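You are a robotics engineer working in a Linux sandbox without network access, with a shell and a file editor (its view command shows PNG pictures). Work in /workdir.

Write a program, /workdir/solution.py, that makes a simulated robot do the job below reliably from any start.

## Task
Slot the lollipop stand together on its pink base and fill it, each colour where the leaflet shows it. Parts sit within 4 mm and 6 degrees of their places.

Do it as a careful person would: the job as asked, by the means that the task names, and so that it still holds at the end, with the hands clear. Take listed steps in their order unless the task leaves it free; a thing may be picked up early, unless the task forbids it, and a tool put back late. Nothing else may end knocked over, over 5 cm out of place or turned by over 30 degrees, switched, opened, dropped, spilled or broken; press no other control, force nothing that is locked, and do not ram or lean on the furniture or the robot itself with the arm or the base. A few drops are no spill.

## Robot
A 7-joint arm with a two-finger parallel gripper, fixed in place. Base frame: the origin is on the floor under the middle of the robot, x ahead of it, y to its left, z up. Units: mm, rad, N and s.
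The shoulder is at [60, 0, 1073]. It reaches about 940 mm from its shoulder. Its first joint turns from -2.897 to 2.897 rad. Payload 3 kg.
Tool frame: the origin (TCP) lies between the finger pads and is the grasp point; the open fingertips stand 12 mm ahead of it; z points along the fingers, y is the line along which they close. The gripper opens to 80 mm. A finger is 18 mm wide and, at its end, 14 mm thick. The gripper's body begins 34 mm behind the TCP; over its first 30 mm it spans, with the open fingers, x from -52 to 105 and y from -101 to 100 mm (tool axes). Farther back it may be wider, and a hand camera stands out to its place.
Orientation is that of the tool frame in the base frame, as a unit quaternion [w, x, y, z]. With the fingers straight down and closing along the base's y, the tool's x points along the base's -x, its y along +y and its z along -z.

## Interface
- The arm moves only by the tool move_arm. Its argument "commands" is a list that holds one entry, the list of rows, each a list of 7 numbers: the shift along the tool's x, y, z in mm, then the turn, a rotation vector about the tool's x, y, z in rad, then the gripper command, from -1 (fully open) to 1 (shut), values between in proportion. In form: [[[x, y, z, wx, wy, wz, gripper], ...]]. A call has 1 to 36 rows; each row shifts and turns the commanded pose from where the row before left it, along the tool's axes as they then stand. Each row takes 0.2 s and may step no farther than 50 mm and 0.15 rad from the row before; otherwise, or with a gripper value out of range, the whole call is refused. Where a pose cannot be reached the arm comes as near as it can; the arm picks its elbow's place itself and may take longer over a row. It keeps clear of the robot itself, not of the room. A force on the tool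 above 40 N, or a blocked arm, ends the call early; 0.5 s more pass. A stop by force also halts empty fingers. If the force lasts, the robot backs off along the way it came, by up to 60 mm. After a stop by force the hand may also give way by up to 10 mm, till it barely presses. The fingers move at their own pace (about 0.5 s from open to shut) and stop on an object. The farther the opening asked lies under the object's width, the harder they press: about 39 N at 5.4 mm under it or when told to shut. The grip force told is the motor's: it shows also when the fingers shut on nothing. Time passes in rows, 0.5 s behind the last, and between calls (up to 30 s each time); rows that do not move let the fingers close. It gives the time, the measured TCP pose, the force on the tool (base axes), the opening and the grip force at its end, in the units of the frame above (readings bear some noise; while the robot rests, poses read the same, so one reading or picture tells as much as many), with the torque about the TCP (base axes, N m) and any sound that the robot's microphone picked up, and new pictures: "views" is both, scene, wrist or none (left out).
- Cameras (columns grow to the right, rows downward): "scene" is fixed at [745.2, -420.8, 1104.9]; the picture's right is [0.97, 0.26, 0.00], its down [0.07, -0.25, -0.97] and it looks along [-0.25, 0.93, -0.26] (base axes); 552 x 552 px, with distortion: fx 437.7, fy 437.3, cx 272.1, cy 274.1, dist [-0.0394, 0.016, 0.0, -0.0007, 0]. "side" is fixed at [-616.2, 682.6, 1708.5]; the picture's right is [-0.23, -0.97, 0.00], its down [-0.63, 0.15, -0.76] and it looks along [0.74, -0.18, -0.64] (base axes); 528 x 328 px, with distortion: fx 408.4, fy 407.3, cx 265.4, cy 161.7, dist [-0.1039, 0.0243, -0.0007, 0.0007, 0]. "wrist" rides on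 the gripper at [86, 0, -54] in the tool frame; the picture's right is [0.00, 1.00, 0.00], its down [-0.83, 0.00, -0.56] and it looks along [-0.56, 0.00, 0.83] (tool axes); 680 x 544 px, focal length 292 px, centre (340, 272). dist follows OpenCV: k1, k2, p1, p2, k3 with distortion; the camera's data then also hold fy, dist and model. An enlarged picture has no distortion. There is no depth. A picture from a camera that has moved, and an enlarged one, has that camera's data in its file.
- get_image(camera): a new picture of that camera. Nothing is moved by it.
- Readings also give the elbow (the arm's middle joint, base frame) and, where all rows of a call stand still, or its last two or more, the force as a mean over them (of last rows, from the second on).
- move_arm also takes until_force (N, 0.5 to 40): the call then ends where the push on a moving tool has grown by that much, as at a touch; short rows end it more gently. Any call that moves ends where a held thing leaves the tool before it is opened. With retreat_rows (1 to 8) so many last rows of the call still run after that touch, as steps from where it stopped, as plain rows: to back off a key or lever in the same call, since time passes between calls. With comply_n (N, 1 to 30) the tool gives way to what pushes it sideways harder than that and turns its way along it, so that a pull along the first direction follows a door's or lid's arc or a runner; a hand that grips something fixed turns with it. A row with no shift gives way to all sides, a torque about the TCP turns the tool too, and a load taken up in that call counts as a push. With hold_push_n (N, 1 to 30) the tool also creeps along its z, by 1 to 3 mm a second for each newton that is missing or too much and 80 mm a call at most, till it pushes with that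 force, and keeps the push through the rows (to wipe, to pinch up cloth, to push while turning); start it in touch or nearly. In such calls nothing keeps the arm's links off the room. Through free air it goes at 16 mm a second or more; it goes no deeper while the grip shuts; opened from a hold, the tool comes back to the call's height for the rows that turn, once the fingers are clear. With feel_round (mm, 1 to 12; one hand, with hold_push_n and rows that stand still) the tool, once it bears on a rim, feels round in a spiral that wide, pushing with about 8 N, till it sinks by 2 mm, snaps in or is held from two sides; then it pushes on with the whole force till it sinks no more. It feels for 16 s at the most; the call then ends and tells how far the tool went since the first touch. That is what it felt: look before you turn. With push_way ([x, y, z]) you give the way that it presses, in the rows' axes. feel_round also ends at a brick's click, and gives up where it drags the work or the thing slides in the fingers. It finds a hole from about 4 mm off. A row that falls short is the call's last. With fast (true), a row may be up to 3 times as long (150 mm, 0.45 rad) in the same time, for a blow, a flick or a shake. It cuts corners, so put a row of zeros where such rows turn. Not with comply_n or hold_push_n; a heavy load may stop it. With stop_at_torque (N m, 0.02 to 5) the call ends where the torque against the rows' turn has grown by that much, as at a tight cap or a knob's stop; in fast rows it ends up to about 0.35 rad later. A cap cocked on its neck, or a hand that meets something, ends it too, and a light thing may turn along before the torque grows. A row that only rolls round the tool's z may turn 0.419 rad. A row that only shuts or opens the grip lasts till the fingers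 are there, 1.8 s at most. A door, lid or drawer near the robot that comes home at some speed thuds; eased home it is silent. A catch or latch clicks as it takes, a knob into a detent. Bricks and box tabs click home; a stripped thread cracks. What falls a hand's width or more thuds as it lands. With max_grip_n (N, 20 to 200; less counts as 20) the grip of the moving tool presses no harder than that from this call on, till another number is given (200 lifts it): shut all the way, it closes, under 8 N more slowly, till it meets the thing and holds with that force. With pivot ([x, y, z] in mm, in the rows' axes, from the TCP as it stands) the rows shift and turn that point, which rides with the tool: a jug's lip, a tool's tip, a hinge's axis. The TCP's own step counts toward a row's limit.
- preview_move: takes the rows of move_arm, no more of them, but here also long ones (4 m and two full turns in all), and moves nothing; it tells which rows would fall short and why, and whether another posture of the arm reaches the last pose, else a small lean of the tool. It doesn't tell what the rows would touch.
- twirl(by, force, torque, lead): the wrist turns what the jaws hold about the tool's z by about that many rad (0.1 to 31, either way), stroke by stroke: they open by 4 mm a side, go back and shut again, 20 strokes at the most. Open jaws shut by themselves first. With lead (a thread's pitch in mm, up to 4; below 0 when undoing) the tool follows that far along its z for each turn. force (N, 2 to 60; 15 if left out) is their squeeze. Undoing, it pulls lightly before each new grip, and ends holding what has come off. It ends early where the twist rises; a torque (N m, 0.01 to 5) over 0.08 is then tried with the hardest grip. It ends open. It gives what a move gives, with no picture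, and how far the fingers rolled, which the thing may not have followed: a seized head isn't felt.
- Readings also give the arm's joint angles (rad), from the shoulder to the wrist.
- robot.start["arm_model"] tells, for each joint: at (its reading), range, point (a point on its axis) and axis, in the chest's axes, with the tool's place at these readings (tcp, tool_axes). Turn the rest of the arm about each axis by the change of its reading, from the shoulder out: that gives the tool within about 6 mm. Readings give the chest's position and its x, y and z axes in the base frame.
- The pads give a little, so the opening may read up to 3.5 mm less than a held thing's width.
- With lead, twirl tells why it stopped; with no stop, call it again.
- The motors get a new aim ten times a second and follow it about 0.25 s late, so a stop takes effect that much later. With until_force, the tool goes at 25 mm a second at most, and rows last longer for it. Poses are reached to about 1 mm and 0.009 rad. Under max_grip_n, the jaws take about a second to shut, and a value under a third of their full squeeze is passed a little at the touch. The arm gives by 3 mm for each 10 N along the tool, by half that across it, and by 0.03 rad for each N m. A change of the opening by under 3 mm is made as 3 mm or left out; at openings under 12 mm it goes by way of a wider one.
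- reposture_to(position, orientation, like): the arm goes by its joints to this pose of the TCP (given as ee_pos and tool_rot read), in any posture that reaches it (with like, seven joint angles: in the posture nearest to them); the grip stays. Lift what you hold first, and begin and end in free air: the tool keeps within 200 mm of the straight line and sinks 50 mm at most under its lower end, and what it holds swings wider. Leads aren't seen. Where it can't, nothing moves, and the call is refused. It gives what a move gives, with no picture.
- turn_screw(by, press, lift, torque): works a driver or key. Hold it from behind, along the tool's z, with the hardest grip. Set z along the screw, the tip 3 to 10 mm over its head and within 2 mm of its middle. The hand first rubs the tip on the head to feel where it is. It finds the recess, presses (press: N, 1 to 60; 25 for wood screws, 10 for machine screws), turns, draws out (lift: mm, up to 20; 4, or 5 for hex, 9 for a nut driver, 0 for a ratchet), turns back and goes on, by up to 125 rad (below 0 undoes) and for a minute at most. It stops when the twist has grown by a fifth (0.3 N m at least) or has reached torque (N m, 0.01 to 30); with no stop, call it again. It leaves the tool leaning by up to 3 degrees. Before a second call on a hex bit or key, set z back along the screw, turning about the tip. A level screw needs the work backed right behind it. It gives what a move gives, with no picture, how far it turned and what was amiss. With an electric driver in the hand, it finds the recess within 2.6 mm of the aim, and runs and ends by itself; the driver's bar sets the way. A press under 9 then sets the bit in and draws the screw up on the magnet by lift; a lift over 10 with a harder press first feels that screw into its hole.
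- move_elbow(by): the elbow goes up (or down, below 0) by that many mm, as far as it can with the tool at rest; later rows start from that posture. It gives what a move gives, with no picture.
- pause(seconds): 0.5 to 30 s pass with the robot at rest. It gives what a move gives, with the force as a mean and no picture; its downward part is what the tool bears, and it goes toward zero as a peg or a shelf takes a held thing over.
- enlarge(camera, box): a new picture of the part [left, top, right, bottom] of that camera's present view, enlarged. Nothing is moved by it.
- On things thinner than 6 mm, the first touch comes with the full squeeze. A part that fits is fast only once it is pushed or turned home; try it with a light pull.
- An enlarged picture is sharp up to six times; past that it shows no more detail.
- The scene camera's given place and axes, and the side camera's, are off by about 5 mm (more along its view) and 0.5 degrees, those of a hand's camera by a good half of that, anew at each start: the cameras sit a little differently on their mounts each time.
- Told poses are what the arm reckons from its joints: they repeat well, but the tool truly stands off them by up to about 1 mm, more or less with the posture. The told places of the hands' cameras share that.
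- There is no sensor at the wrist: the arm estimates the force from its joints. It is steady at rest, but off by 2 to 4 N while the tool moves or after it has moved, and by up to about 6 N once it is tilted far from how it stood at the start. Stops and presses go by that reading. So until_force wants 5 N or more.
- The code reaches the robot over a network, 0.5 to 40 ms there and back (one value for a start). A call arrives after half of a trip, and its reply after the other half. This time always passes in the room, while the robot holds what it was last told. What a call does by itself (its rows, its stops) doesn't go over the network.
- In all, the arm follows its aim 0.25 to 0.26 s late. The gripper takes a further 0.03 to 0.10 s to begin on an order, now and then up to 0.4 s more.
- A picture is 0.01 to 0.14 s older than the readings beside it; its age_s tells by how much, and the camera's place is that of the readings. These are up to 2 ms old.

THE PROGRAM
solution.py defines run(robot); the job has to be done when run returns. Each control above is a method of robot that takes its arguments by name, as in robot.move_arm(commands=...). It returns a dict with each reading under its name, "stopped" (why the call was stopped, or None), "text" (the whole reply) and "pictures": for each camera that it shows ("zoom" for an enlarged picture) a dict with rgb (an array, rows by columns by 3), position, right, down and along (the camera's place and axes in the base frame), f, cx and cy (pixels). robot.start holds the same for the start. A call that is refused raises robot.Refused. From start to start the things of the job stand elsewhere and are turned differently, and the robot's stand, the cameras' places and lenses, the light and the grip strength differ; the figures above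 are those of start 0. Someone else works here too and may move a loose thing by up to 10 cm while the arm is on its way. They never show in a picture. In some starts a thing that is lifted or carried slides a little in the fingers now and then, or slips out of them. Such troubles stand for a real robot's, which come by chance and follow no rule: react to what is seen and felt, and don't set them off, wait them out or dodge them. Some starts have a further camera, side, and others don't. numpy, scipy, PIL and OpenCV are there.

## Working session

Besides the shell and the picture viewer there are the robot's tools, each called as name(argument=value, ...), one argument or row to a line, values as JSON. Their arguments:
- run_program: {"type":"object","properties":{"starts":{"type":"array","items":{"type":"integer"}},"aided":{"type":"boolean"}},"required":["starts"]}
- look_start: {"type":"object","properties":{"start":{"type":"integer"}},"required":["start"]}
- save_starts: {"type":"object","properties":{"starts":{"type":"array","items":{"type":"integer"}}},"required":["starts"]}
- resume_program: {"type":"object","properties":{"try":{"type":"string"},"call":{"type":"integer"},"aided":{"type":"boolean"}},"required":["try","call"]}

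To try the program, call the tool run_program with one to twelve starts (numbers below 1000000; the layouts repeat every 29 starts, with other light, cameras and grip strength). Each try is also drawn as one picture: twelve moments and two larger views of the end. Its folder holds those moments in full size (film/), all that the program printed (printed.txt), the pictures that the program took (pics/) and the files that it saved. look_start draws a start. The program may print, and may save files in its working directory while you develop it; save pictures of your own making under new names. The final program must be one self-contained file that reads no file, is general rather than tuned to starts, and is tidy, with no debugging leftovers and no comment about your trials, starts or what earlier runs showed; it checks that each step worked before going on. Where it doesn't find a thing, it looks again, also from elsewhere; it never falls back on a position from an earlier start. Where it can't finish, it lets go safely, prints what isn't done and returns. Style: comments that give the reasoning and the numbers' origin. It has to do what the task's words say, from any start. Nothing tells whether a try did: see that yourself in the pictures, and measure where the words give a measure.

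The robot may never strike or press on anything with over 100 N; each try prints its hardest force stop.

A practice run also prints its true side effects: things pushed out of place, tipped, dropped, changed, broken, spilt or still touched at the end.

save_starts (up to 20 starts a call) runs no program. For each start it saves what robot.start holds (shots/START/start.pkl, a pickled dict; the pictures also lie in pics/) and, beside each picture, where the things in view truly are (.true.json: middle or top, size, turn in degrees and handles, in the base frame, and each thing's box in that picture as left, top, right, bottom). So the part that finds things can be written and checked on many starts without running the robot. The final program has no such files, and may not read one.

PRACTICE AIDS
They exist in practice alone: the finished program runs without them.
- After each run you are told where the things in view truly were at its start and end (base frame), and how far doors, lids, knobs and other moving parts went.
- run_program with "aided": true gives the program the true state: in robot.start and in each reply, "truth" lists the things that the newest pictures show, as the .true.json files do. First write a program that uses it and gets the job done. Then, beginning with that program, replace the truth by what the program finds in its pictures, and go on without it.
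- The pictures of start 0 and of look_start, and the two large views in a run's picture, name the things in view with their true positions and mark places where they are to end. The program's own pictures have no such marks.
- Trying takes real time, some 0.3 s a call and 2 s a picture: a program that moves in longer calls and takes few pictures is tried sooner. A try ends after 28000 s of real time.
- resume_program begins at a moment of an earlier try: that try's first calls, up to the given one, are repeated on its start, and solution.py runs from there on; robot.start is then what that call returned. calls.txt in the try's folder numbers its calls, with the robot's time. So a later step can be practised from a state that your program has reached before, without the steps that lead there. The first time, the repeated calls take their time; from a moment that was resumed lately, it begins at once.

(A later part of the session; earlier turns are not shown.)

```bash
cd /workdir && cat src/a_geometry.py src/b_kinematics.py src/c_shapes.py
```

```text
"""Slots the lollipop stand together on its pink base and fills it as the leaflet shows.

The hand camera surveys the table and is calibrated on the base. Every part is then found by fitting its edges to
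the pictures, taken with a grip that suits both where it lies and where it goes, measured again in the hand against
the stand, lowered by touch and checked. The order is the leaflet's: sides, rails, card, back row, front row.

Units are mm and rad. A pose is a 4 x 4 matrix, in the base frame unless its name says otherwise.
"""
import contextlib
import functools
import itertools
import typing

import cv2
import numpy as np
from numpy.linalg import inv, norm
from scipy.spatial.transform import Rotation

X, Y, Z = np.eye(3)
DEG = np.pi / 180


class Stuck(Exception):
    """The job cannot be taken further."""


class Retry(Exception):
    """This attempt at a step failed; look again and make another. The views are those that showed the trouble."""

    def __init__(self, message, *views):
        super().__init__(message)
        self.views = list(views)


# ---------------------------------------------------------------------------------------------------------------------
# Geometry
# ---------------------------------------------------------------------------------------------------------------------

def shift(*vector):
    pose = np.eye(4)
    pose[:3, 3] = np.ravel(vector)
    return pose


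def turn(rotation_vector):
    pose = np.eye(4)
    pose[:3, :3] = cv2.Rodrigues(np.array(rotation_vector, float))[0]
    return pose


def turn_of(pose):
    return Rotation.from_matrix(pose[..., :3, :3]).as_rotvec()


def carry(pose, points):
    return np.asarray(points, float) @ pose[:3, :3].T + pose[:3, 3]


def unit(vectors):
    return vectors / np.maximum(norm(vectors, axis=-1, keepdims=True), 1e-9)


def heading(vector):
    return np.arctan2(vector[1], vector[0])


def level(angle):
    return np.array([np.cos(angle), np.sin(angle), 0.0])


def swing(a, b):
    """The least turn that takes direction a to direction b."""
    axis = np.cross(a, b)
    return turn(unit(axis) * np.arctan2(norm(axis), a @ b))


def apart(a, b):
    """Distance and angle between two poses."""
    return norm(a[:3, 3] - b[:3, 3]), norm(turn_of(inv(a) @ b))


def box(x0, x1, y0, y1, z0, z1, coat=0.0):
    """A box is the pose of its middle, its half sizes and the thickness of a rounded coat all about it."""
    low, high = np.array([x0, y0, z0], float), np.array([x1, y1, z1], float)
    return shift((low + high) / 2), np.abs(high - low) / 2, coat


def moved(pose, boxes):
    return [(pose @ middle, half, coat) for middle, half, coat in boxes]


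def balls_in(boxes, radius):
    """Rows of x, y, z, radius that fill the boxes, so densely that no panel or stick passes between them."""
    balls = []
    for middle, half, coat in boxes:
        r = min(radius, half.min())
        axes = [np.linspace(r - h, h - r, int(np.ceil(2 * (h - r) / (1.5 * radius))) + 1) for h in half]
        centres = carry(middle, list(itertools.product(*axes)))
        balls.append(np.c_[centres, np.full(len(centres), r + coat)])
    return np.vstack(balls)


def room_round(centres, radii, boxes):
    """Least gap between any ball and any box, for each set of balls in centres (sets, balls, 3)."""
    room = np.full(len(centres), 200.0)
    centres = centres.astype(np.float32)
    flat = centres.reshape(-1, 3)
    low, high = flat.min(0) - radii.max() - 60, flat.max(0) + radii.max() + 60
    for middle, half, coat in boxes:
        extent = np.abs(middle[:3, :3]) @ half
        if np.any(middle[:3, 3] + extent < low) or np.any(middle[:3, 3] - extent > high):
            continue
        into = inv(middle).astype(np.float32)
        beyond = np.maximum(np.abs(into[:3, :3] @ flat.T + into[:3, 3:]) - half.astype(np.float32)[:, None], 0)
        gaps = np.sqrt((beyond * beyond).sum(0)).reshape(centres.shape[:2]) - radii - coat
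        room = np.minimum(room, gaps.min(1))
    return room


def hidden(points, eye, boxes, grow=0.0):
    """Which of the points lie in or behind one of the boxes, as seen from the eye."""
    blocked = np.zeros(len(points), bool)
    for middle, half, coat in boxes:
        into = inv(middle)
        start = carry(into, points).T
        ray = carry(into, eye)[:, None] - start + 1e-9
        size = (half + 0.9 * coat + grow)[:, None]
        a, b = (-size - start) / ray, (size - start) / ray
        enter, leave = np.minimum(a, b).max(0), np.maximum(a, b).min(0)
        blocked |= (enter < leave) & (leave > 0) & (enter < 1)
    return blocked


# ---------------------------------------------------------------------------------------------------------------------
# The arm's build
# ---------------------------------------------------------------------------------------------------------------------

DOWN = turn(np.pi * Y)  # fingers down, camera towards the base frame's -x

# The hand in the tool frame, from its data sheet and from enlarged pictures of it.
PALM = box(-19, 19, -102, 104, -127, -34)
BACK_BOX = box(-52, -30, -16, 16, -80, -43)
HAND_BALLS = np.vstack([
    balls_in([PALM], 13), balls_in([BACK_BOX], 6),
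    [[92, 0, -65, 21], [70, 0, -77, 9], [55, 0, -84, 9], [40, 0, -91, 9]],  # camera and stalk
    [[0, 0, -130, 48], [0, 0, -170, 50], [0, 0, -215, 56], [0, -68, -128, 25]]])  # flange and wrist


def finger_boxes(opening):
    inner = opening / 2
    return [b for s in (1, -1) for b in (box(-9, 9, s * inner, s * (inner + 14), -6, 12),
                                         box(-10, 10, s * (inner + 9), s * (inner + 20), -14, -6),
                                         box(-11, 11, s * (inner + 12), s * (inner + 26), -36, -14))]


@functools.lru_cache
def hand_balls(opening):
    fingers = finger_boxes(opening)
    return np.vstack([HAND_BALLS, balls_in(fingers[0::3], 3.5), balls_in(fingers[1::3] + fingers[2::3], 6)])


def about(axis, angles):
    """Rotation matrices about the y (1) or z (2) axis."""
    i, j = (axis + 1) % 3, (axis + 2) % 3
    matrices = np.zeros(np.shape(angles) + (3, 3))
    matrices[..., axis, axis] = 1
    matrices[..., i, i] = matrices[..., j, j] = np.cos(angles)
    matrices[..., j, i] = np.sin(angles)
    matrices[..., i, j] = -np.sin(angles)
    return matrices


class Kinematics:
    """The chain of arm_model with all joints turned to zero: they then turn about z and y in alternation."""
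    AXES = (2, 1, 2, 1, 2, 1, 2)
    UPPER_ARM, FOREARM, WRIST = np.array([82.5, 0, 316]), np.array([-82.5, 0, 384]), np.array([-88.0, 0, 207])
    STRAIGHT_ELBOW = np.arctan2(82.5, 316) + np.arctan2(82.5, 384)

    def __init__(self, start):
        self.shoulder = np.add(start["chest position"], start["arm_model"]["point"][0])
        self.low, self.high = np.array(start["arm_model"]["range"], float).T
        self.low[3] = self.STRAIGHT_ELBOW + 0.1  # a straight arm can no longer correct outwards

    def forward(self, postures):
        """Tool poses, and a point on and the direction of each joint's axis, for rows of joint angles."""
        postures = np.atleast_2d(postures)
        links = {2: self.UPPER_ARM, 3: self.FOREARM, 5: self.WRIST}
        frame, point = np.eye(3), np.tile(self.shoulder, (len(postures), 1))
        points, axes = [], []
        for joint, axis in enumerate(self.AXES):
            frame = frame @ about(axis, postures[:, joint])
            points.append(point)
            axes.append(frame[:, :, axis])
            if joint in links:
                point = point + frame @ links[joint]
        tools = np.tile(np.eye(4), (len(postures), 1, 1))
        tools[:, :3, :3], tools[:, :3, 3] = frame, point
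        return tools, np.stack(points, 1), np.stack(axes, 1)

    def slack(self, postures):
        return np.minimum(postures - self.low, self.high - postures).min(-1)

    def postures(self, tool):
        """All postures that reach a tool pose, in closed form for each of many angles of the last joint."""
        q7 = np.arange(self.low[6], self.high[6], 0.04)
        frame6 = tool[:3, :3] @ about(2, -q7)
        wrist = tool[:3, 3] - frame6 @ self.WRIST - self.shoulder
        upper, fore = norm(self.UPPER_ARM), norm(self.FOREARM)
        bend = ((wrist ** 2).sum(1) - upper ** 2 - fore ** 2) / (2 * upper * fore)
        q4 = self.STRAIGHT_ELBOW + np.arccos(np.clip(bend, -1, 1))
        # The line from shoulder to wrist is known in the forearm's frame and in the hand's: joints 5 and 6 join them.
        line4 = about(1, -q4) @ self.UPPER_ARM + self.FOREARM
        line6 = np.einsum("nji,nj->ni", frame6, wrist)
        share = line4[:, 2] / np.maximum(np.hypot(line6[:, 0], line6[:, 2]), 1e-9)
        keep = np.repeat(np.flatnonzero((np.abs(bend) < 1) & (np.abs(share) < 1)), 2)
        q7, q4, frame6, line4, line6, share = (a[keep] for a in (q7, q4, frame6, line4, line6, share))
        q6 = np.arccos(share) * (-1.0) ** np.arange(len(keep)) - np.arctan2(line6[:, 0], line6[:, 2])
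        line5 = np.einsum("nij,nj->ni", about(1, q6), line6)
        q5 = heading(line4.T) - heading(line5.T)
        frame3 = frame6 @ about(1, -q6) @ about(2, -q5) @ about(1, -q4)
        q1, q2 = heading(frame3[:, :, 2].T), np.arccos(np.clip(frame3[:, 2, 2], -1, 1))
        q3 = np.arctan2(frame3[:, 2, 1], -frame3[:, 2, 0])
        postures = np.vstack([np.c_[q1, q2, q3, q4, q5, q6, q7], np.c_[q1 + np.pi, -q2, q3 + np.pi, q4, q5, q6, q7]])
        postures = (postures - self.low) % (2 * np.pi) + self.low
        return postures[self.slack(postures) > 0.08]

    def jacobians(self, postures):
        """Tool poses, and how they follow the joints; shifts are in units of 300 mm, to weigh about like turns."""
        tools, points, axes = self.forward(postures)
        shifts = np.cross(axes, tools[:, None, :3, 3] - points) / 300
        return tools, np.concatenate([shifts, axes], 2).transpose(0, 2, 1)

    def follow(self, posture, goal):
        """The posture in which a straight move to the goal ends, or None if it runs into a joint's limit."""
        for _ in range(60):
            (tool,), (jacobian,) = self.jacobians(posture)
            error = np.r_[(goal[:3, 3] - tool[:3, 3]) / 300, turn_of(goal @ inv(tool))]
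            if norm(error) < 2e-4:
                return posture
            error *= min(1, 0.08 / norm(error))
            posture = posture + jacobian.T @ np.linalg.solve(jacobian @ jacobian.T + 1e-3 * np.eye(6), error)
            if self.slack(posture) < 0.02:
                break
        return None

    def bend_to(self, postures, points):
        """Nearby postures that put the TCP at the points, with the tool not turned by much."""
        weights, firsts, first_tools = np.array([1, 1, 1, 0.15, 0.15, 0.15]), postures, self.forward(postures)[0]
        for _ in range(20):
            tools, jacobians = self.jacobians(postures)
            errors = np.c_[(points - tools[:, :3, 3]) / 300, turn_of(first_tools @ inv(tools))] * weights
            weighted = (jacobians * weights[:, None]).transpose(0, 2, 1)
            steps = np.linalg.solve(weighted @ weighted.transpose(0, 2, 1) + 0.03 * np.eye(7),
                                    weighted @ errors[..., None] + 0.005 * (firsts - postures)[..., None])[..., 0]
            steps *= 0.2 / np.maximum(norm(steps, axis=1, keepdims=True), 0.2)
            postures = np.clip(postures + steps, self.low + 0.12, self.high - 0.12)
        return postures

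    def strain(self, postures):
        """A cost that grows near joint limits, near singular postures and as the elbow sinks or swings back."""
        near_limit = np.maximum(0, 1 - np.minimum(postures - self.low, self.high - postures) / 0.4)
        agility = np.linalg.svd(self.jacobians(postures)[1], compute_uv=False)[:, -1]
        elbow_height = self.forward(postures)[1][:, 3, 2] - self.shoulder[2]
        return (3 * (near_limit ** 2).sum(1) + 6 * np.maximum(0, 1 - agility / 0.2) ** 2
                + (330 - elbow_height) / 300 + 0.25 * postures[:, 2] ** 2)

    def arm_balls(self, postures):
        """Tool poses, and balls round elbow, forearm and wrist, whose motor stands out along joint 6."""
        tools, points, axes = self.forward(postures)
        elbow, wrist = points[:, 3], points[:, 4]
        centres = [elbow, wrist, wrist + 70 * axes[:, 5], wrist - 70 * axes[:, 5]]
        centres += [wrist - back * axes[:, 4] for back in (90, 180, 270, 360)]
        return tools, np.stack(centres, 1), np.array([105, 62, 60, 60, 85, 75, 70, 70.0])


# ---------------------------------------------------------------------------------------------------------------------
# The kit. Sizes are measured in enlarged pictures of the parts. Each part's origin is the middle of its underside, with
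# x along its length; a lollipop's is the middle of its ball, with the stick pointing down.
# ---------------------------------------------------------------------------------------------------------------------

BASE_HEIGHT, SLOT_X, SLOT_DEPTH = 24.0, 92.0, 14.0
SIDE_HEIGHT, POST_X, POST_WIDTH, FORK_X, FORK_FLOOR = 175.0, 48.5, 33.0, 48.0, 150.0
SEATS = ((6.0, 85.0), (-42.0, 40.0))  # middle and height of a side's back and front seat for a rail
LIP_HEIGHT = 10.0
RAIL_WIDTH, RAIL_HEIGHT, RAIL_NOTCH, HOLE_XS, HOLE_DEPTH = 30.0, 22.0, 5.0, (-56.0, 0.0, 56.0), 18.0
CARD_HEIGHT, CARD_THICKNESS, CARD_NOTCH = 92.0, 3.0, 12.0
BALL_RADIUS, FRILL_RADIUS, STICK_RADIUS, STICK_START, STICK_END = 13.6, 6.2, 1.97, 22.3, 77.5
GROOVE_YS, GROOVE_FLOOR, HOLDER_HEIGHT = (-44.0, 0.0, 44.0), 6.0, 26.0
SHEET_LEAN = np.arccos(265 / 297)  # an A3 sheet whose top stands 265 mm high
SHEET = turn(-SHEET_LEAN * X)  # the sheet in the leaflet's frame: x to the reader's right, z up the page
FLAVOURS = ("red", "yellow", "green")


def edge(start, end, normal_a, normal_b):
    """Samples of a convex edge: rows of place, direction and the normals of the two faces that meet in it."""
    start, end = np.array(start, float), np.array(end, float)
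    count = int(max(2, 2.5 * np.sqrt(norm(end - start))))  # short edges get more than their share: they fix the ends
    places = start + np.outer((np.arange(count) + 1) / (count + 1), end - start)
    return np.hstack([places, np.tile(np.r_[unit(end - start), normal_a, normal_b], (count, 1))])


def prism(outline, thickness):
    """Edges of a panel in the xz plane, from its outline taken anticlockwise."""
    corners = np.insert(np.array(outline, float), 1, 0, axis=1)
    half, edges = thickness / 2 * Y, []
    for before, here, after in zip(np.roll(corners, 1, 0), corners, np.roll(corners, -1, 0)):
        behind, ahead = np.cross(Y, unit(here - before)), np.cross(Y, unit(after - here))
        edges += [edge(here + s * half, after + s * half, ahead, s * Y) for s in (1, -1)]
        if behind @ (after - here) < 0:
            edges.append(edge(here - half, here + half, behind, ahead))
    return np.vstack(edges)


def slab(length, width, top, bottom=0):
    return prism([(-length / 2, bottom), (length / 2, bottom), (length / 2, top), (-length / 2, top)], width)


def notched(height, half_notch, depth):
    """Outline of a part, 216 mm long, whose two notches go over the sides."""
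    notch = [(-half_notch, 0), (-half_notch, depth), (half_notch, depth), (half_notch, 0)]
    return [(-108, 0), *[(at + x, z) for at in (-SLOT_X, SLOT_X) for x, z in notch],
            (108, 0), (108, height), (-108, height)]


def rim(corners, lean):
    """Edges round an opening, taken anticlockwise from above, whose wall leans out by that much from upright."""
    return np.vstack([edge(a, b, Z, np.cos(lean) * np.cross(Z, unit(b - a)) + np.sin(lean) * Z)
                      for a, b in zip(corners, np.roll(corners, -1, 0))])


class Shape:
    """What a kind of thing looks like (colour, edges) and what room it takes (boxes, balls)."""

    def __init__(self, name, colour, boxes, edges=None, least_score=1.2):
        self.name, self.colour, self.boxes, self.edges = name, colour, boxes, edges
        self.balls = balls_in(boxes, 8)
        self.inside = self.balls[::1 + len(self.balls) // 150, :3]
        self.least_score = least_score  # share of the edges seen plus share of the inside that has the colour

    def outline(self, eye):
        """Places, directions and outward normals of the edges that face the eye; creases have no outward normal."""
        places, directions, a, b = np.split(self.edges, 4, axis=1)
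        sees_a, sees_b = (((eye - places) * normal).sum(1) > 0 for normal in (a, b))
        shown = (sees_a | sees_b) & ~hidden(places, eye, self.boxes, grow=-1.3)
        return places[shown], directions[shown], ((a + b) * (sees_a ^ sees_b)[:, None])[shown]


class Part(Shape):
    """A shape whose feet go into the stand, and find their way from play off.

    snags are the heights above their place at which the feet can meet something instead, from the first to the last.
    sag is about how far it can slide down in the fingers and still be held: it is carried that much higher.
    """

    def __init__(self, *shape, feet, snags, play, sag):
        super().__init__(*shape)
        self.feet, self.play, self.sag = np.array(feet, float), play, sag
        self.entry, self.home = snags[0], 0.56 * snags[-1]  # below home it is past the last snag


class Lollipop(Part):
    PROFILE = ([(18 - down, down, -1) for down in (9, 10.3, 11.6, 13)]  # radius, way down from the ball's middle, slope
               + [(0.44 * down - 3, down, 0.44) for down in (17, 19, 21)]
               + [(STICK_RADIUS, down, 0) for down in np.linspace(STICK_START + 4, STICK_END - 4, 9)])

    def __init__(self, colour):
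        super().__init__(colour + " lollipop", colour, [
            box(0, 0, 0, 0, 0, 0, BALL_RADIUS), box(0, 0, 0, 0, -18, -18, 7),
            box(0, 0, 0, 0, STICK_RADIUS - STICK_END, -STICK_START, STICK_RADIUS)],
            feet=[-STICK_END * Z], snags=[HOLE_DEPTH], play=2, sag=0)
        self.balls = balls_in(self.boxes, 3)
        self.inside = 9 * unit(np.array(list(itertools.product((-1, 0, 1), repeat=3))))

    def outline(self, eye):
        """The limbs of the ball, of the wrapper's neck and of the stick, the frill's rim and the stick's end."""
        across = unit(np.cross(Z, eye))
        around = np.arange(0, 360, 9)[:, None] * DEG
        lean = BALL_RADIUS / norm(eye)
        ring = np.cos(around) * across + np.sin(around) * np.cross(unit(eye), across)
        normals = np.sqrt(max(0, 1 - lean ** 2)) * ring + lean * unit(eye)
        rows = [np.r_[BALL_RADIUS * n, unit(np.cross(n, eye)), n] for n in normals if n[2] > -0.45]
        for (radius, down, flare), s in itertools.product(self.PROFILE, (1, -1)):
            facing = (radius - flare * (eye[2] + down)) / max(norm(eye[:2]), 1)  # where the eye's ray grazes the cone
            if abs(facing) < 0.6:
                spoke = facing * np.cross(across, Z) + s * np.sqrt(1 - facing ** 2) * across
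                rows.append(np.r_[radius * spoke - down * Z, unit(Z - flare * spoke), unit(spoke + flare * Z)])
        height = unit(eye + STICK_START * Z)[2]
        if abs(height) < 0.35:  # the crimped rim makes a clean line only when it is seen nearly edge on
            for angle in np.array([-55, -45, -35, -25, 25, 35, 45, 55]) * DEG:
                spoke = np.cos(angle) * np.copysign(1, height) * np.cross(across, Z) + np.sin(angle) * across
                rows.append(np.r_[FRILL_RADIUS * spoke - STICK_START * Z, np.cross(Z, spoke), -Z])
        end = (STICK_RADIUS - STICK_END) * Z
        beyond = -unit(np.cross(eye - end, across))
        for angle in np.linspace(-0.6, 0.6, 7):
            n = np.cos(angle) * beyond + np.sin(angle) * across
            rows.append(np.r_[end + STICK_RADIUS * n, unit(np.cross(n, eye - end)), n])
        places, directions, normals = np.split(np.array(rows), 3, axis=1)
        rays = unit(eye - places)
        behind_ball = (norm(np.cross(places, rays), axis=1) < BALL_RADIUS + 1) & ((places * rays).sum(1) < -5)
        return places[~behind_ball], directions[~behind_ball], normals[~behind_ball]


BASE = Shape("base", "pink", [box(-118, 118, -78, 78, 0, BASE_HEIGHT)], np.vstack(
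    [slab(236, 156, BASE_HEIGHT, 4)]  # it stands on feet
    + [rim(np.array([[3.4, -65.5, 0], [3.4, 65.5, 0], [-3.4, 65.5, 0], [-3.4, -65.5, 0]]) + [x, 0, BASE_HEIGHT - 0.8], 0)
       for x in (-SLOT_X, SLOT_X)]))  # the dark of a slot begins below its chamfer
SIDE = Part("side", "wood", [
    box(-65, 65, -3, 3, 0, 40), box(-65, -57.5, -3, 3, 30, 50), box(-26.5, -10, -3, 3, 30, 50),
    box(-18, 65, -3, 3, 30, 85), box(-18, -9.5, -3, 3, 75, 95), box(21.5, 40, -3, 3, 75, 95),
    box(32, 65, -3, 3, 75, 150), box(32, 46, -3, 3, 140, 175), box(50, 65, -3, 3, 140, 175)], prism([
        (-65, 0), (65, 0), (65, 175), (51.7, 175), (50, 172), (50, 150), (46, 150), (46, 172), (44.3, 175), (32, 175),
        (32, 95), (23, 95), (21.5, 92.5), (21.5, 85), (-9.5, 85), (-9.5, 92.5), (-11, 95), (-18, 95), (-18, 50),
        (-25, 50), (-26.5, 47.5), (-26.5, 40), (-57.5, 40), (-57.5, 47.5), (-59, 50), (-65, 50)], 6),
    feet=[-65 * X, 65 * X], snags=[SLOT_DEPTH], play=1.5, sag=20)
RAIL = Part("rail", "white", [box(-108, 108, -15, 15, 0, RAIL_HEIGHT)], np.vstack(
    [prism(notched(RAIL_HEIGHT, 3.5, RAIL_NOTCH), RAIL_WIDTH)]
    + [rim(np.array([3.9 * level(a) + [x, 0, RAIL_HEIGHT] for a in np.arange(0, 360, 30) * DEG]), 45 * DEG)
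       for x in HOLE_XS]),
    feet=[-SLOT_X * X, SLOT_X * X], snags=[LIP_HEIGHT + RAIL_NOTCH, RAIL_NOTCH], play=1, sag=5)
CARD = Part("card", "blue", [box(-108, 108, -1.5, 1.5, 0, CARD_HEIGHT)],
            prism(notched(CARD_HEIGHT, 3.7, CARD_NOTCH), CARD_THICKNESS), 0.65,
            feet=[-SLOT_X * X, SLOT_X * X], snags=[SIDE_HEIGHT - FORK_FLOOR + CARD_NOTCH, CARD_NOTCH],
            play=1, sag=15)
HOLDER = Shape("panel holder", "wood", [box(-115, 115, -62, 62, 0, HOLDER_HEIGHT)],
               slab(230, 124, HOLDER_HEIGHT), 0.9)
BLOCK = Shape("drilled block", "wood", [box(-90, 90, -55, 55, 0, 28)], slab(180, 110, 28))
LEAFLET = Shape("leaflet", "white", moved(SHEET, [box(-210, 210, 0, 4, 0, 297)]),
                (slab(420, 1, 297).reshape(-1, 3) @ SHEET[:3, :3].T).reshape(-1, 12))
LOLLIPOPS = {colour: Lollipop(colour) for colour in FLAVOURS}
KIT = {LEAFLET: 1, SIDE: 2, RAIL: 2, CARD: 1, **dict.fromkeys(LOLLIPOPS.values(), 2)}


class Thing:
    """One thing on the table, in the hand or in the stand."""

    def __init__(self, shape, pose):
        self.shape, self.pose = shape, pose

    @property
    def boxes(self):
        return moved(self.pose, self.shape.boxes)

    @property
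    def middle(self):
        return carry(self.pose, self.shape.balls[:, :3].mean(0))


def lying(thing, height):
    """The nearest pose in which a thing lies on a level surface: on its underside, or on ball and stick's end."""
    up = Z
    if isinstance(thing.shape, Lollipop):
        dip = np.arcsin((BALL_RADIUS - STICK_RADIUS) / (STICK_END - STICK_RADIUS))
        up, height = np.cos(dip) * level(heading(thing.pose[:3, 2])) + np.sin(dip) * Z, height + BALL_RADIUS
    return shift(*thing.pose[:2, 3], height) @ swing(thing.pose[:3, 2], up) @ shift(-thing.pose[:3, 3]) @ thing.pose


def boxes_of(things, but=()):
    return [b for thing in things if thing not in but for b in thing.boxes]
```

```bash
cd /workdir && cat src/d_vision.py src/e_finding.py
```

```text
# ---------------------------------------------------------------------------------------------------------------------
# Pictures, and fitting shapes to them
# ---------------------------------------------------------------------------------------------------------------------

# Middle and half width of the hue (degrees), least and greatest saturation and least brightness, under white light.
COLOURS = {"pink": (338, 12, 0.40, 1.1, 0.10), "red": (359, 11, 0.22, 1.1, 0.10), "yellow": (52, 13, 0.25, 1.1, 0.15),
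           "green": (120, 35, 0.20, 1.1, 0.06), "wood": (29, 11, 0.27, 0.80, 0.10), "blue": (210, 16, 0.44, 1.1, 0.10),
           "table": (212, 25, 0.11, 0.48, 0.10), "white": (0, 200, -0.1, 0.15, 0.50)}


def ramp(value, width):
    return np.clip(0.5 + value / width, 0, 1)


def likeness(rgb, colour):
    """How well each pixel fits a colour's name, from 0 to 1."""
    hue, saturation, value = cv2.split(cv2.cvtColor(rgb, cv2.COLOR_RGB2HSV))
    middle, half, least, most, dimmest = COLOURS[colour]
    return (ramp(half - np.abs((hue - middle + 180) % 360 - 180), 6) * ramp(saturation - least, 0.08)
            * ramp(most - saturation, 0.08) * ramp(value - dimmest, 0.5 * dimmest))


class Camera:
    """What has to be learnt of a camera at each start: its colour cast, and how it sits off its told place."""

    def __init__(self):
        self.gains, self.offset = np.ones(3, np.float32), np.eye(4)


class View:
    """A picture without distortion, with the boxes (hand, held part) that stood before the camera."""

    def __init__(self, picture, camera, screens=()):
        self.camera, self.screens, self.raw = camera, list(screens), picture["rgb"]
        self.told = shift(picture["position"])
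        self.told[:3, :3] = Rotation.from_matrix(np.c_[picture["right"], picture["down"], picture["along"]]).as_matrix()
        self.focal = picture["f"]
        self.centre = np.array([picture["cx"], picture["cy"]]) - 0.5  # from the picture's corner to array indices
        balanced = np.minimum(self.raw * (camera.gains / np.float32(255)), 1)  # keeps an overexposed white white
        self.rgb = cv2.GaussianBlur(balanced, (0, 0), 0.7)

    @property
    def pose(self):
        return self.told @ self.camera.offset

    def pixels_of(self, ahead):
        """Pixels of points that are given in the camera's frame."""
        return self.centre + self.focal * ahead[..., :2] / np.maximum(ahead[..., 2:], 1e-3)

    def project(self, points):
        return self.pixels_of(carry(inv(self.pose), points))

    def at_height(self, pixel, height):
        ray = self.pose[:3, :3] @ np.r_[(pixel - self.centre) / self.focal, 1]
        return self.pose[:3, 3] + np.multiply.outer((height - self.pose[2, 3]) / min(ray[2], -1e-3), ray)

    def shows(self, points, screens=()):
        pixels = self.project(points)
        shown = np.all((pixels > 3) & (pixels < np.array(self.rgb.shape[1::-1]) - 4), axis=-1)
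        shown[shown] = ~hidden(points[shown], self.pose[:3, 3], self.screens, grow=1.5)
        shown[shown] = ~hidden(points[shown], self.pose[:3, 3], screens, grow=-0.3)
        return shown

    def sample(self, pixels):
        pixels = np.clip(pixels, -9, 9999).astype(np.float32)
        return cv2.remap(self.rgb, pixels[..., 0], pixels[..., 1], cv2.INTER_LINEAR, borderMode=cv2.BORDER_REPLICATE)


class Sighting:
    """The steps in colour that one view shows near the expected edges of one thing."""
    CHOICES = 5

    def __init__(self, view, shape, pose, screens):
        self.view, self.shape = view, shape
        places, directions, outward = shape.outline(carry(inv(pose), view.pose[:3, 3]))
        pixels = view.project(carry(pose, places))
        along = view.project(carry(pose, places + 0.1 * directions)) - pixels
        scale = view.focal / norm(carry(pose, places) - view.pose[:3, 3], axis=1)
        keep = view.shows(carry(pose, places), screens) & (norm(along, axis=1) > 0.01 * scale)  # not seen end on
        self.places, self.pixels, self.along = places[keep], pixels[keep], unit(along[keep])
        self.normals = self.along[:, ::-1] * [1, -1]
        out = ((view.project(carry(pose, self.places + 0.1 * outward[keep])) - self.pixels) * self.normals).sum(1)
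        self.normals[out < 0] *= -1
        self.on_outline = outward[keep].any(1)

    def search(self, reach):
        """Notes, for each edge sample, the strongest few steps within its reach (pixels) across the edge."""
        offsets = np.arange(-np.ceil(reach.max()) - 3, np.ceil(reach.max()) + 3.1, 0.5)
        lines = self.pixels[:, None] + offsets[:, None] * self.normals[:, None]
        profile = sum(self.view.sample(lines + aside * self.along[:, None]) for aside in (-1, 0, 1)) / 3
        own = likeness(profile, self.shape.colour)
        if isinstance(self.shape, Lollipop):  # stick and print are white
            own = np.maximum(own * (self.places[:, 2:] > -STICK_START - 1), likeness(1.5 * profile, "white"))
        inside, outside = own[:, :-8], own[:, 8:]
        step = norm(profile[:, 3:] - profile[:, :-3], axis=2)
        step = (step[:, 1:] + step[:, :-1]) / 2
        before, here, after = step[:, 1:-3], step[:, 2:-2], step[:, 3:-1]
        # A sharpening camera rings beside a strong step, so weak neighbours of one do not count.
        peak = (here > before) & (here >= after) & (here > 0.3 * cv2.dilate(here, np.ones((1, 13), np.uint8)))
        peak &= np.abs(offsets[4:-4]) <= reach[:, None]
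        contrast = here / (0.15 + profile[:, 4:-4].max(2))
        strength = peak * contrast ** 2 / (contrast ** 2 + 0.06 ** 2)
        strength *= np.where(self.on_outline[:, None], 0.3 + 0.3 * inside + 0.4 * inside * (1 - outside), 0.6)
        places = offsets[4:-4] + 0.25 * (after - before) / np.maximum(2 * here - before - after, 1e-6) * peak
        best = np.argsort(-strength, axis=1)[:, :self.CHOICES]
        self.steps, self.strengths, self.coloured = (np.take_along_axis(a, best, 1) for a in (places, strength, inside))

    def offsets(self, camera_from_thing):
        return ((self.view.pixels_of(carry(camera_from_thing, self.places)) - self.pixels) * self.normals).sum(1)


class Fit:
    """Finds the values, in units of their spread, at which the expected edges lie best on the seen ones.

    arrange(values) gives the pose of each of the shapes, and may also set the camera's offset. support is the share
    of the expected edges that were seen, for the direction of motion in which that share is least: a rail that has
    slid along itself fails by its ends. colour is the share of the seen outline with the right colour inside.
    """

    def __init__(self, shapes, views, arrange, count, screens=()):
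        self.values, self.share, self.support, self.colour, self.samples = np.zeros(count), 0.0, 0.0, 0.0, 0
        self.closeness = 0.0
        for widest, starts in ((60, 40), (12, 8), (2.5, 1)):
            poses = arrange(self.values)
            sightings = []
            for index, view in itertools.product(range(len(shapes)), views):
                others = [b for k, shape in enumerate(shapes) if k != index for b in moved(poses[k], shape.boxes)]
                sighting = Sighting(view, shapes[index], poses[index], [*screens, *others])
                if len(sighting.places):
                    sightings.append((index, sighting))
            self.samples = sum(len(s.places) for _, s in sightings)
            if self.samples < 15:
                self.share = self.support = 0.0
                break
            slopes = self.slopes(sightings, arrange)
            for (_, sighting), slope in zip(sightings, slopes):
                sighting.search(np.clip(2.5 * norm(slope, axis=1) + 2, 0, widest))
            self.settle([s for _, s in sightings], np.vstack(slopes), starts, widest)
        self.poses = arrange(self.values)

    def slopes(self, sightings, arrange):
        """How far each edge sample moves across its edge for a unit of each value."""
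        columns = []
        for nudge in np.eye(len(self.values)) * 0.01:
            poses = arrange(self.values + nudge)
            columns.append([s.offsets(inv(s.view.pose) @ poses[index]) / 0.01 for index, s in sightings])
        return [np.stack(of_sighting, 1) for of_sighting in zip(*columns)]

    def settle(self, sightings, slopes, starts, widest):
        """From several starts at once: share each sample among its steps, solve, and narrow the sharing."""
        steps, strengths, coloured, on_outline = (np.concatenate([getattr(s, name) for s in sightings])
                                                  for name in ("steps", "strengths", "coloured", "on_outline"))
        identity = np.eye(len(self.values))
        changes = np.random.default_rng(0).normal(size=(starts, len(identity))) * (np.arange(starts) > 0)[:, None]
        alike = max(1, len(steps) / 60)  # neighbouring samples err alike, so they count as about 60 in all
        first = np.clip(0.5 * np.median(norm(slopes, axis=1)), 1, widest / 3)
        for width in np.r_[np.geomspace(first, 0.6, 9), 0.6, 0.6]:
            errors = steps - (changes @ slopes.T)[:, :, None]
            pull = strengths * np.exp(-0.5 * (errors / width) ** 2)
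            share = pull / (pull.sum(2, keepdims=True) + 0.15) / (alike * width ** 2)
            normal = (slopes.T * share.sum(2)[:, None, :]) @ slopes + identity
            wanted = (share * errors).sum(2) @ slopes - (self.values + changes)
            changes = changes + np.linalg.solve(normal, wanted[..., None])[..., 0]
        best = np.argmax(pull.max(2).sum(1) / alike - 0.15 * ((self.values + changes) ** 2).sum(1))
        self.values, self.closeness = self.values + changes[best], pull[best].max(1).mean()
        matched = (np.abs(errors[best]) < 1.3) & (strengths > 0.12)
        seen, due = matched.any(1), matched.any(1) | on_outline  # a crease may be lit so evenly that it does not show
        told, possible = (slopes[k].T @ slopes[k] + 4 * alike * identity for k in (seen, due))
        self.share = seen.sum() / max(due.sum(), 1)
        self.support = min(np.linalg.eigvals(inv(possible) @ told).real.min(), self.share)
        self.colour = (coloured * matched).max(1)[on_outline].sum() / max((seen & on_outline).sum(), 1)

    @property
    def pose(self):
        return self.poses[0]

    @property
    def good(self):
        return self.support > 0.42 and self.support * self.colour > 0.14


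def fit_things(things, views, shifts, turns, screens=(), frame=None):
    """Fits things as one body that may be off by about shifts (mm) and turns (rad) along and about a frame's axes."""
    frame = shift(things[0].middle) if frame is None else frame
    spread = np.r_[np.broadcast_to(shifts, 3), np.broadcast_to(turns, 3)]
    local = [inv(frame) @ thing.pose for thing in things]

    def arrange(values):
        change = frame @ shift((values * spread)[:3]) @ turn((values * spread)[3:])
        return [change @ pose for pose in local]

    return Fit([thing.shape for thing in things], views, arrange, 6, screens)


def calibrate(camera, base, views):
    """Fits the base and the camera's offset (told as about 3 mm and 0.3 degrees) to views from all round."""
    spread = np.array([6, 6, 6, 0.002, 0.002, 0.04, 3, 3, 4, 0.006, 0.006, 0.006])

    def arrange(values):
        place, lean, offset, twist = np.split(values * spread, 4)
        camera.offset = shift(offset) @ turn(twist)
        return [base.pose @ shift(place) @ turn(lean)]

    return Fit([BASE], views, arrange, 12)


# ---------------------------------------------------------------------------------------------------------------------
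# Finding things whose places are not known
# ---------------------------------------------------------------------------------------------------------------------

def blobs(view, colour, closing=3):
    """Area, middle and box of each patch of a colour, the largest first."""
    mask = (likeness(view.rgb, colour) > 0.5).astype(np.uint8)
    mask = cv2.morphologyEx(mask, cv2.MORPH_CLOSE, cv2.getStructuringElement(cv2.MORPH_ELLIPSE, (closing, closing)))
    count, _, stats, middles = cv2.connectedComponentsWithStats(mask)
    return sorted(((stats[k, 4], middles[k], stats[k, :4]) for k in range(1, count)), key=lambda blob: -blob[0])


def base_rays(views):
    """Eye and direction towards the base, for each view that shows a large pink patch whole."""
    rays = []
    for view in views:
        for area, middle, (left, top, width, height) in blobs(view, "pink", 7)[:1]:
            if area > 2500 and min(left, top) > 0 and left + width < view.rgb.shape[1]:
                eye = view.pose[:3, 3]
                rays.append((eye, unit(view.at_height(middle, eye[2] - 100) - eye)))
    return rays


def meeting_point(rays):
    across = [np.eye(3) - np.outer(direction, direction) for _, direction in rays]
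    return np.linalg.solve(sum(across), sum(a @ eye for a, (eye, _) in zip(across, rays)))


class Plan:
    """The views' colours laid on a level plane. What lies in that plane is sharp, and all else smears."""
    CELL = 4.0

    def __init__(self, views, middle, half_size, height):
        ticks = np.arange(-half_size, half_size + 1, self.CELL)
        self.points = np.stack([*np.meshgrid(ticks + middle[0], ticks + middle[1]),
                                np.full((len(ticks),) * 2, float(height))], -1)
        self.layers = [(view.sample(view.project(self.points)), view.shows(self.points)) for view in views]

    def of(self, colour):
        return (sum(likeness(rgb, colour) * shown for rgb, shown in self.layers)
                / np.maximum(sum(shown for _, shown in self.layers), 1)).astype(np.float32)

    def table_outline(self):
        count, labels, stats, _ = cv2.connectedComponentsWithStats(
            cv2.morphologyEx((self.of("table") > 0.6).astype(np.uint8), cv2.MORPH_OPEN, np.ones((5, 5), np.uint8)))
        large = [k for k in range(1, count) if stats[k, 4] > 0.05 * stats[1:, 4].max()]
        return cv2.convexHull(self.points[np.isin(labels, large)][:, :2].astype(np.float32))

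    def matches(self, colours, footprint, surround, full_turn=False):
        """Level poses, the best first, at which the footprint has the colours and the rest of the surround is table."""
        evidence = sum(self.of(colour) for colour in colours) - self.of("table")
        radius = int(norm(surround, axis=1).max() / self.CELL) + 1
        angles = np.arange(0, 360 if full_turn else 180, 4) * DEG
        scores = []
        for angle in angles:
            inner, outer = (cv2.fillPoly(np.zeros((2 * radius + 1,) * 2, np.float32), [np.int32(
                16 * (np.dot(polygon, about(2, angle)[:2, :2].T) / self.CELL + radius))], 1.0, shift=4)
                for polygon in (footprint, surround))
            ring = outer * (1 - inner)
            scores.append(cv2.filter2D(evidence, -1, 0.6 * inner / inner.sum() - 0.4 * ring / ring.sum()))
        best, which = np.max(scores, 0), np.argmax(scores, 0)
        peaks = np.argwhere((best == cv2.dilate(best, np.ones((9, 9), np.uint8))) & (best > 0.33))
        return [shift(self.points[i, j]) @ turn(angles[which[i, j]] * Z)
                for i, j in sorted(peaks, key=lambda peak: -best[tuple(peak)])[:8]]


def rectangle(length, width, ahead=0.0):
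    return np.array([[1, 1], [-1, 1], [-1, -1], [1, -1]]) * [length / 2, width / 2] + [0, ahead]


class Scene:
    """All that is known to be on the table."""

    def __init__(self):
        self.table_height, self.table_outline, self.things = 0.0, None, []

    def missing(self):
        return [shape.name for shape, count in KIT.items() if len(self.all(shape)) < count]

    def gone(self, thing, pose, views):
        """Whether the views look on where the thing would be in this pose, and show another colour there."""
        points, screens = carry(pose, thing.shape.inside), boxes_of(self.things, [thing])
        shown = sum(view.shows(points, screens).mean() for view in views)
        return shown > 0.6 and colour_share(views, points[None], thing.shape.colour, screens)[0] < 0.15

    def all(self, shape):
        return [thing for thing in self.things if thing.shape is shape]

    def from_edge(self, point):
        """How far inside the table's outline a point lies."""
        return cv2.pointPolygonTest(self.table_outline, (float(point[0]), float(point[1])), True)

    def possible(self, thing, leeway=0):
        """Whether a thing can be there: over the table, not inside another, and, if a lollipop, not afloat."""
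        bearers = self.all(HOLDER) if thing.shape in (SIDE, CARD) else []
        centres = carry(thing.pose, thing.shape.balls[:, :3])
        gaps = room_round(centres[:, None], np.zeros(1), boxes_of(self.things, bearers))
        if self.from_edge(thing.pose[:3, 3]) < -30:
            return False
        if isinstance(thing.shape, Lollipop):
            lies = min(gaps[0], centres[0, 2] - self.table_height) < BALL_RADIUS + 9 + leeway
            return gaps[0] > 6 and (lies or (thing.pose[2, 2] > 0.3 and gaps.min() < 5 + leeway))
        return np.mean(gaps < 4) < 0.08

    def locate(self, thing, views, shifts, turns):
        """Fits a thing. Far views tell little of its height, so it is taken to lie on the table if that fits as well."""
        screens = boxes_of(self.things, [thing])
        fit = fit_things([thing], views, shifts, turns, screens)
        flat = Thing(thing.shape, lying(Thing(thing.shape, fit.pose), self.table_height))
        if isinstance(thing.shape, Lollipop) and np.all(np.less(apart(flat.pose, fit.pose), (15, 0.5))):
            flat_fit = fit_things([flat], views, (3, 3, 0.5), (0.01, 0.01, 0.1), screens)
            return flat_fit if flat_fit.closeness > 0.85 * fit.closeness else fit
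        return fit

    def add_best(self, shape, guesses, views, shifts, turns, count):
        """Fits the shape from each guess, and adds the best fits until there are count things of this shape."""
        screens, scored = boxes_of(self.things), []
        for guess in guesses:
            if self.possible(Thing(shape, guess), leeway=15):
                fit = self.locate(Thing(shape, guess), views, shifts, turns)
                filled = colour_share(views, carry(fit.pose, shape.inside)[None], shape.colour, screens)[0]
                scored += [(fit.support + filled, fit)] if fit.good else []
        for score, fit in sorted(scored, key=lambda entry: -entry[0]):
            if score > shape.least_score and len(self.all(shape)) < count and self.possible(Thing(shape, fit.pose)):
                again = self.locate(Thing(shape, fit.pose), views, shifts, turns)
                self.things.append(Thing(shape, max(fit, again, key=lambda fit: fit.support).pose))

    def plan(self, views, height):
        low, high = self.table_outline.min(0)[0], self.table_outline.max(0)[0]
        return Plan(views, (low + high) / 2, (high - low).max() / 2, self.table_height + height)

    def find_slabs(self, shape, colours, views, count):
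        """Things that stand flat on the table and are oblong from above."""
        if len(self.all(shape)) < count:
            length, width, height = 2 * shape.boxes[0][1]
            tops = self.plan(views, height).matches(colours, rectangle(length, width),
                                                    rectangle(length + 40, width + 40))
            self.add_best(shape, [top @ shift(-height * Z) for top in tops], views, (6, 6, 0.5),
                          (0.003, 0.003, 0.05), count)

    def find_leaflet(self, views):
        """Only the sheet's foot lies in the table's plane: it is a white band with the table before it."""
        if not self.all(LEAFLET):
            feet = self.plan(views, 0).matches(["white"], rectangle(420, 30, 15), rectangle(480, 50, -5), True)
            self.add_best(LEAFLET, feet[:3], views, (10, 10, 1), (0.015, 0.015, 0.04), 1)

    def find_racked(self, shape, views, count):
        """Panels in the holder: slides the shape along each groove, either way round, to where its colour is."""
        for holder in self.all(HOLDER) if len(self.all(shape)) < count else []:
            inside = shape.balls[shape.balls[:, 2] > 25, :3]
            high = shape.edges[(shape.edges[:, 2] > 45) & (shape.edges[:, 10] > 0.5)]
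            outside = (high[:, :3] + 10 * high[:, 6:9]) * [1, 0, 1]
            guesses = []
            for groove in GROOVE_YS:
                poses = [holder.pose @ shift(x, groove, GROOVE_FLOOR) @ turn(angle * Z)
                         for x in range(-70, 71, 4) for angle in ((0, np.pi) if shape is SIDE else (0,))]
                within, beyond = (colour_share(views, np.array([carry(pose, points) for pose in poses]), shape.colour,
                                               boxes_of(self.all(CARD))) for points in (inside, outside))
                best = np.argmax(within - 0.5 * beyond)
                if within[best] > 0.08:  # views from straight above show little of a panel's face
                    guesses.append(poses[best])
            self.add_best(shape, guesses, views, (3, 3, 1), (0.035, 0.035, 0.02), count)

    def find_lollipops(self, colour, views, count):
        """Follows the ray through each patch of the colour to the height at which the other views show it too."""
        shape, screens, balls = LOLLIPOPS[colour], boxes_of(self.things), []
        if len(self.all(shape)) >= count:
            return
        rises = np.r_[BALL_RADIUS:190:3]
        for view in views:
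            for area, middle, _ in blobs(view, colour, 5)[:12]:
                centres = view.at_height(middle, self.table_height + rises)
                sizes = np.pi * (view.focal * BALL_RADIUS / carry(inv(view.pose), centres)[:, 2]) ** 2
                likely = (area > 0.3 * sizes) & (area < 5 * sizes) & view.shows(centres, screens)
                likely &= room_round(centres[:, None], np.zeros(1), screens) > 8
                if likely.any() and self.from_edge(centres[likely][-1]) > -150:
                    share = colour_share(views, centres[:, None] + shape.inside, colour, screens) * likely - rises / 1500
                    if share.max() > 0.3:
                        balls.append((share.max(), centres[np.argmax(share)]))
        centres = []
        for _, centre in sorted(balls, key=lambda ball: -ball[0]):
            if all(norm(centre - other) > 15 for other in centres) and self.from_edge(centre) > -30:
                centres.append(centre)
        guesses = [shift(centre - 3 * way) @ swing(-Z, way)  # the wrapper's frill draws the patch towards the stick
                   for centre in centres[:6] for way in self.stick_ways(centre, views)]
        self.add_best(shape, guesses, views, 3, 0.1, count)

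    def stick_ways(self, centre, views):
        """The likeliest directions of a ball's stick: those of a white line that is brighter than its two flanks."""
        ways = np.array([np.cos(dip) * level(angle) - np.sin(dip) * Z for dip in np.arange(-21, 91, 6) * DEG
                         for angle in np.arange(0, 360, 3 / max(np.cos(dip), 0.05)) * DEG])
        ways = ways[centre[2] + STICK_END * ways[:, 2] > self.table_height - 12]
        points = centre + ways[:, None] * np.linspace(STICK_START + 4, STICK_END - 4, 10)[:, None]
        total, seen = np.zeros(len(ways)), np.zeros(len(ways))
        for view in views:
            pixels, shown = view.project(points), view.shows(points, boxes_of(self.things))
            flank = unit(pixels[:, -1:] - pixels[:, :1])[..., ::-1] * [1, -1] * (
                7 * view.focal / norm(centre - view.pose[:3, 3]))
            white = [view.sample(pixels + aside * flank).min(2) for aside in (-1, -0.25, 0, 0.25, 1)]
            ridge = np.max(white[1:4], 0) - np.maximum(white[0], white[4])
            total, seen = total + (np.clip(ridge, -0.02, 0.15) * shown).sum(1), seen + shown.sum(1)
        scores, chosen = total / (seen + 0.2 * seen.max() + 1), []
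        for index in np.argsort(-scores)[:200]:
            if scores[index] > 0.4 * scores.max() and all(ways[index] @ way < np.cos(20 * DEG) for way in chosen):
                chosen.append(ways[index])
        return chosen[:3]

    def find_missing(self, views):
        """Large things come first, since they hide smaller ones and bear prints that look like them."""
        self.find_leaflet(views)
        self.find_slabs(HOLDER, ["wood", "blue"], views, 1)
        self.find_slabs(BLOCK, ["wood"], views, 1)
        self.find_racked(CARD, views, 1)
        self.find_racked(SIDE, views, 2)
        self.find_slabs(RAIL, ["white"], views, 2)
        for colour in FLAVOURS:
            self.find_lollipops(colour, views, 2)


def colour_share(views, points, colour, screens):
    """For each set of points (sets, points, 3), the share of their sightings that have the colour."""
    total, seen = np.zeros(len(points)), np.zeros(len(points))
    for view in views:
        shown = view.shows(points, screens)
        total += (likeness(view.sample(view.project(points)), colour) * shown).sum(1)
        seen += shown.sum(1)
    return total / (seen + 0.5 * points.shape[1])  # a glimpse of a few points proves little


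def read_leaflet(leaflet, views):
    """The colours of the back and the front row, from the left, or None if the views do not show them clearly.

    The leaflet's last panel shows the stand from above, card at the top, with the balls at these places on the page.
    """
    spots = np.array([[carry(leaflet.pose @ SHEET, [x + dx, 0, z + dz]) for dx in (-2, 0, 2) for dz in (-2, 0, 2)]
                      for z in (67, 48) for x in (130, 151.5, 173)])
    shares = np.array([colour_share(views, spots, colour, []) for colour in FLAVOURS])
    colours, (_, second, first) = [FLAVOURS[k] for k in shares.argmax(0)], np.sort(shares, 0)
    if np.all(first > 2 * second + 0.1) and sorted(colours) == sorted(2 * FLAVOURS):
        return colours[:3], colours[3:]
    return None
```

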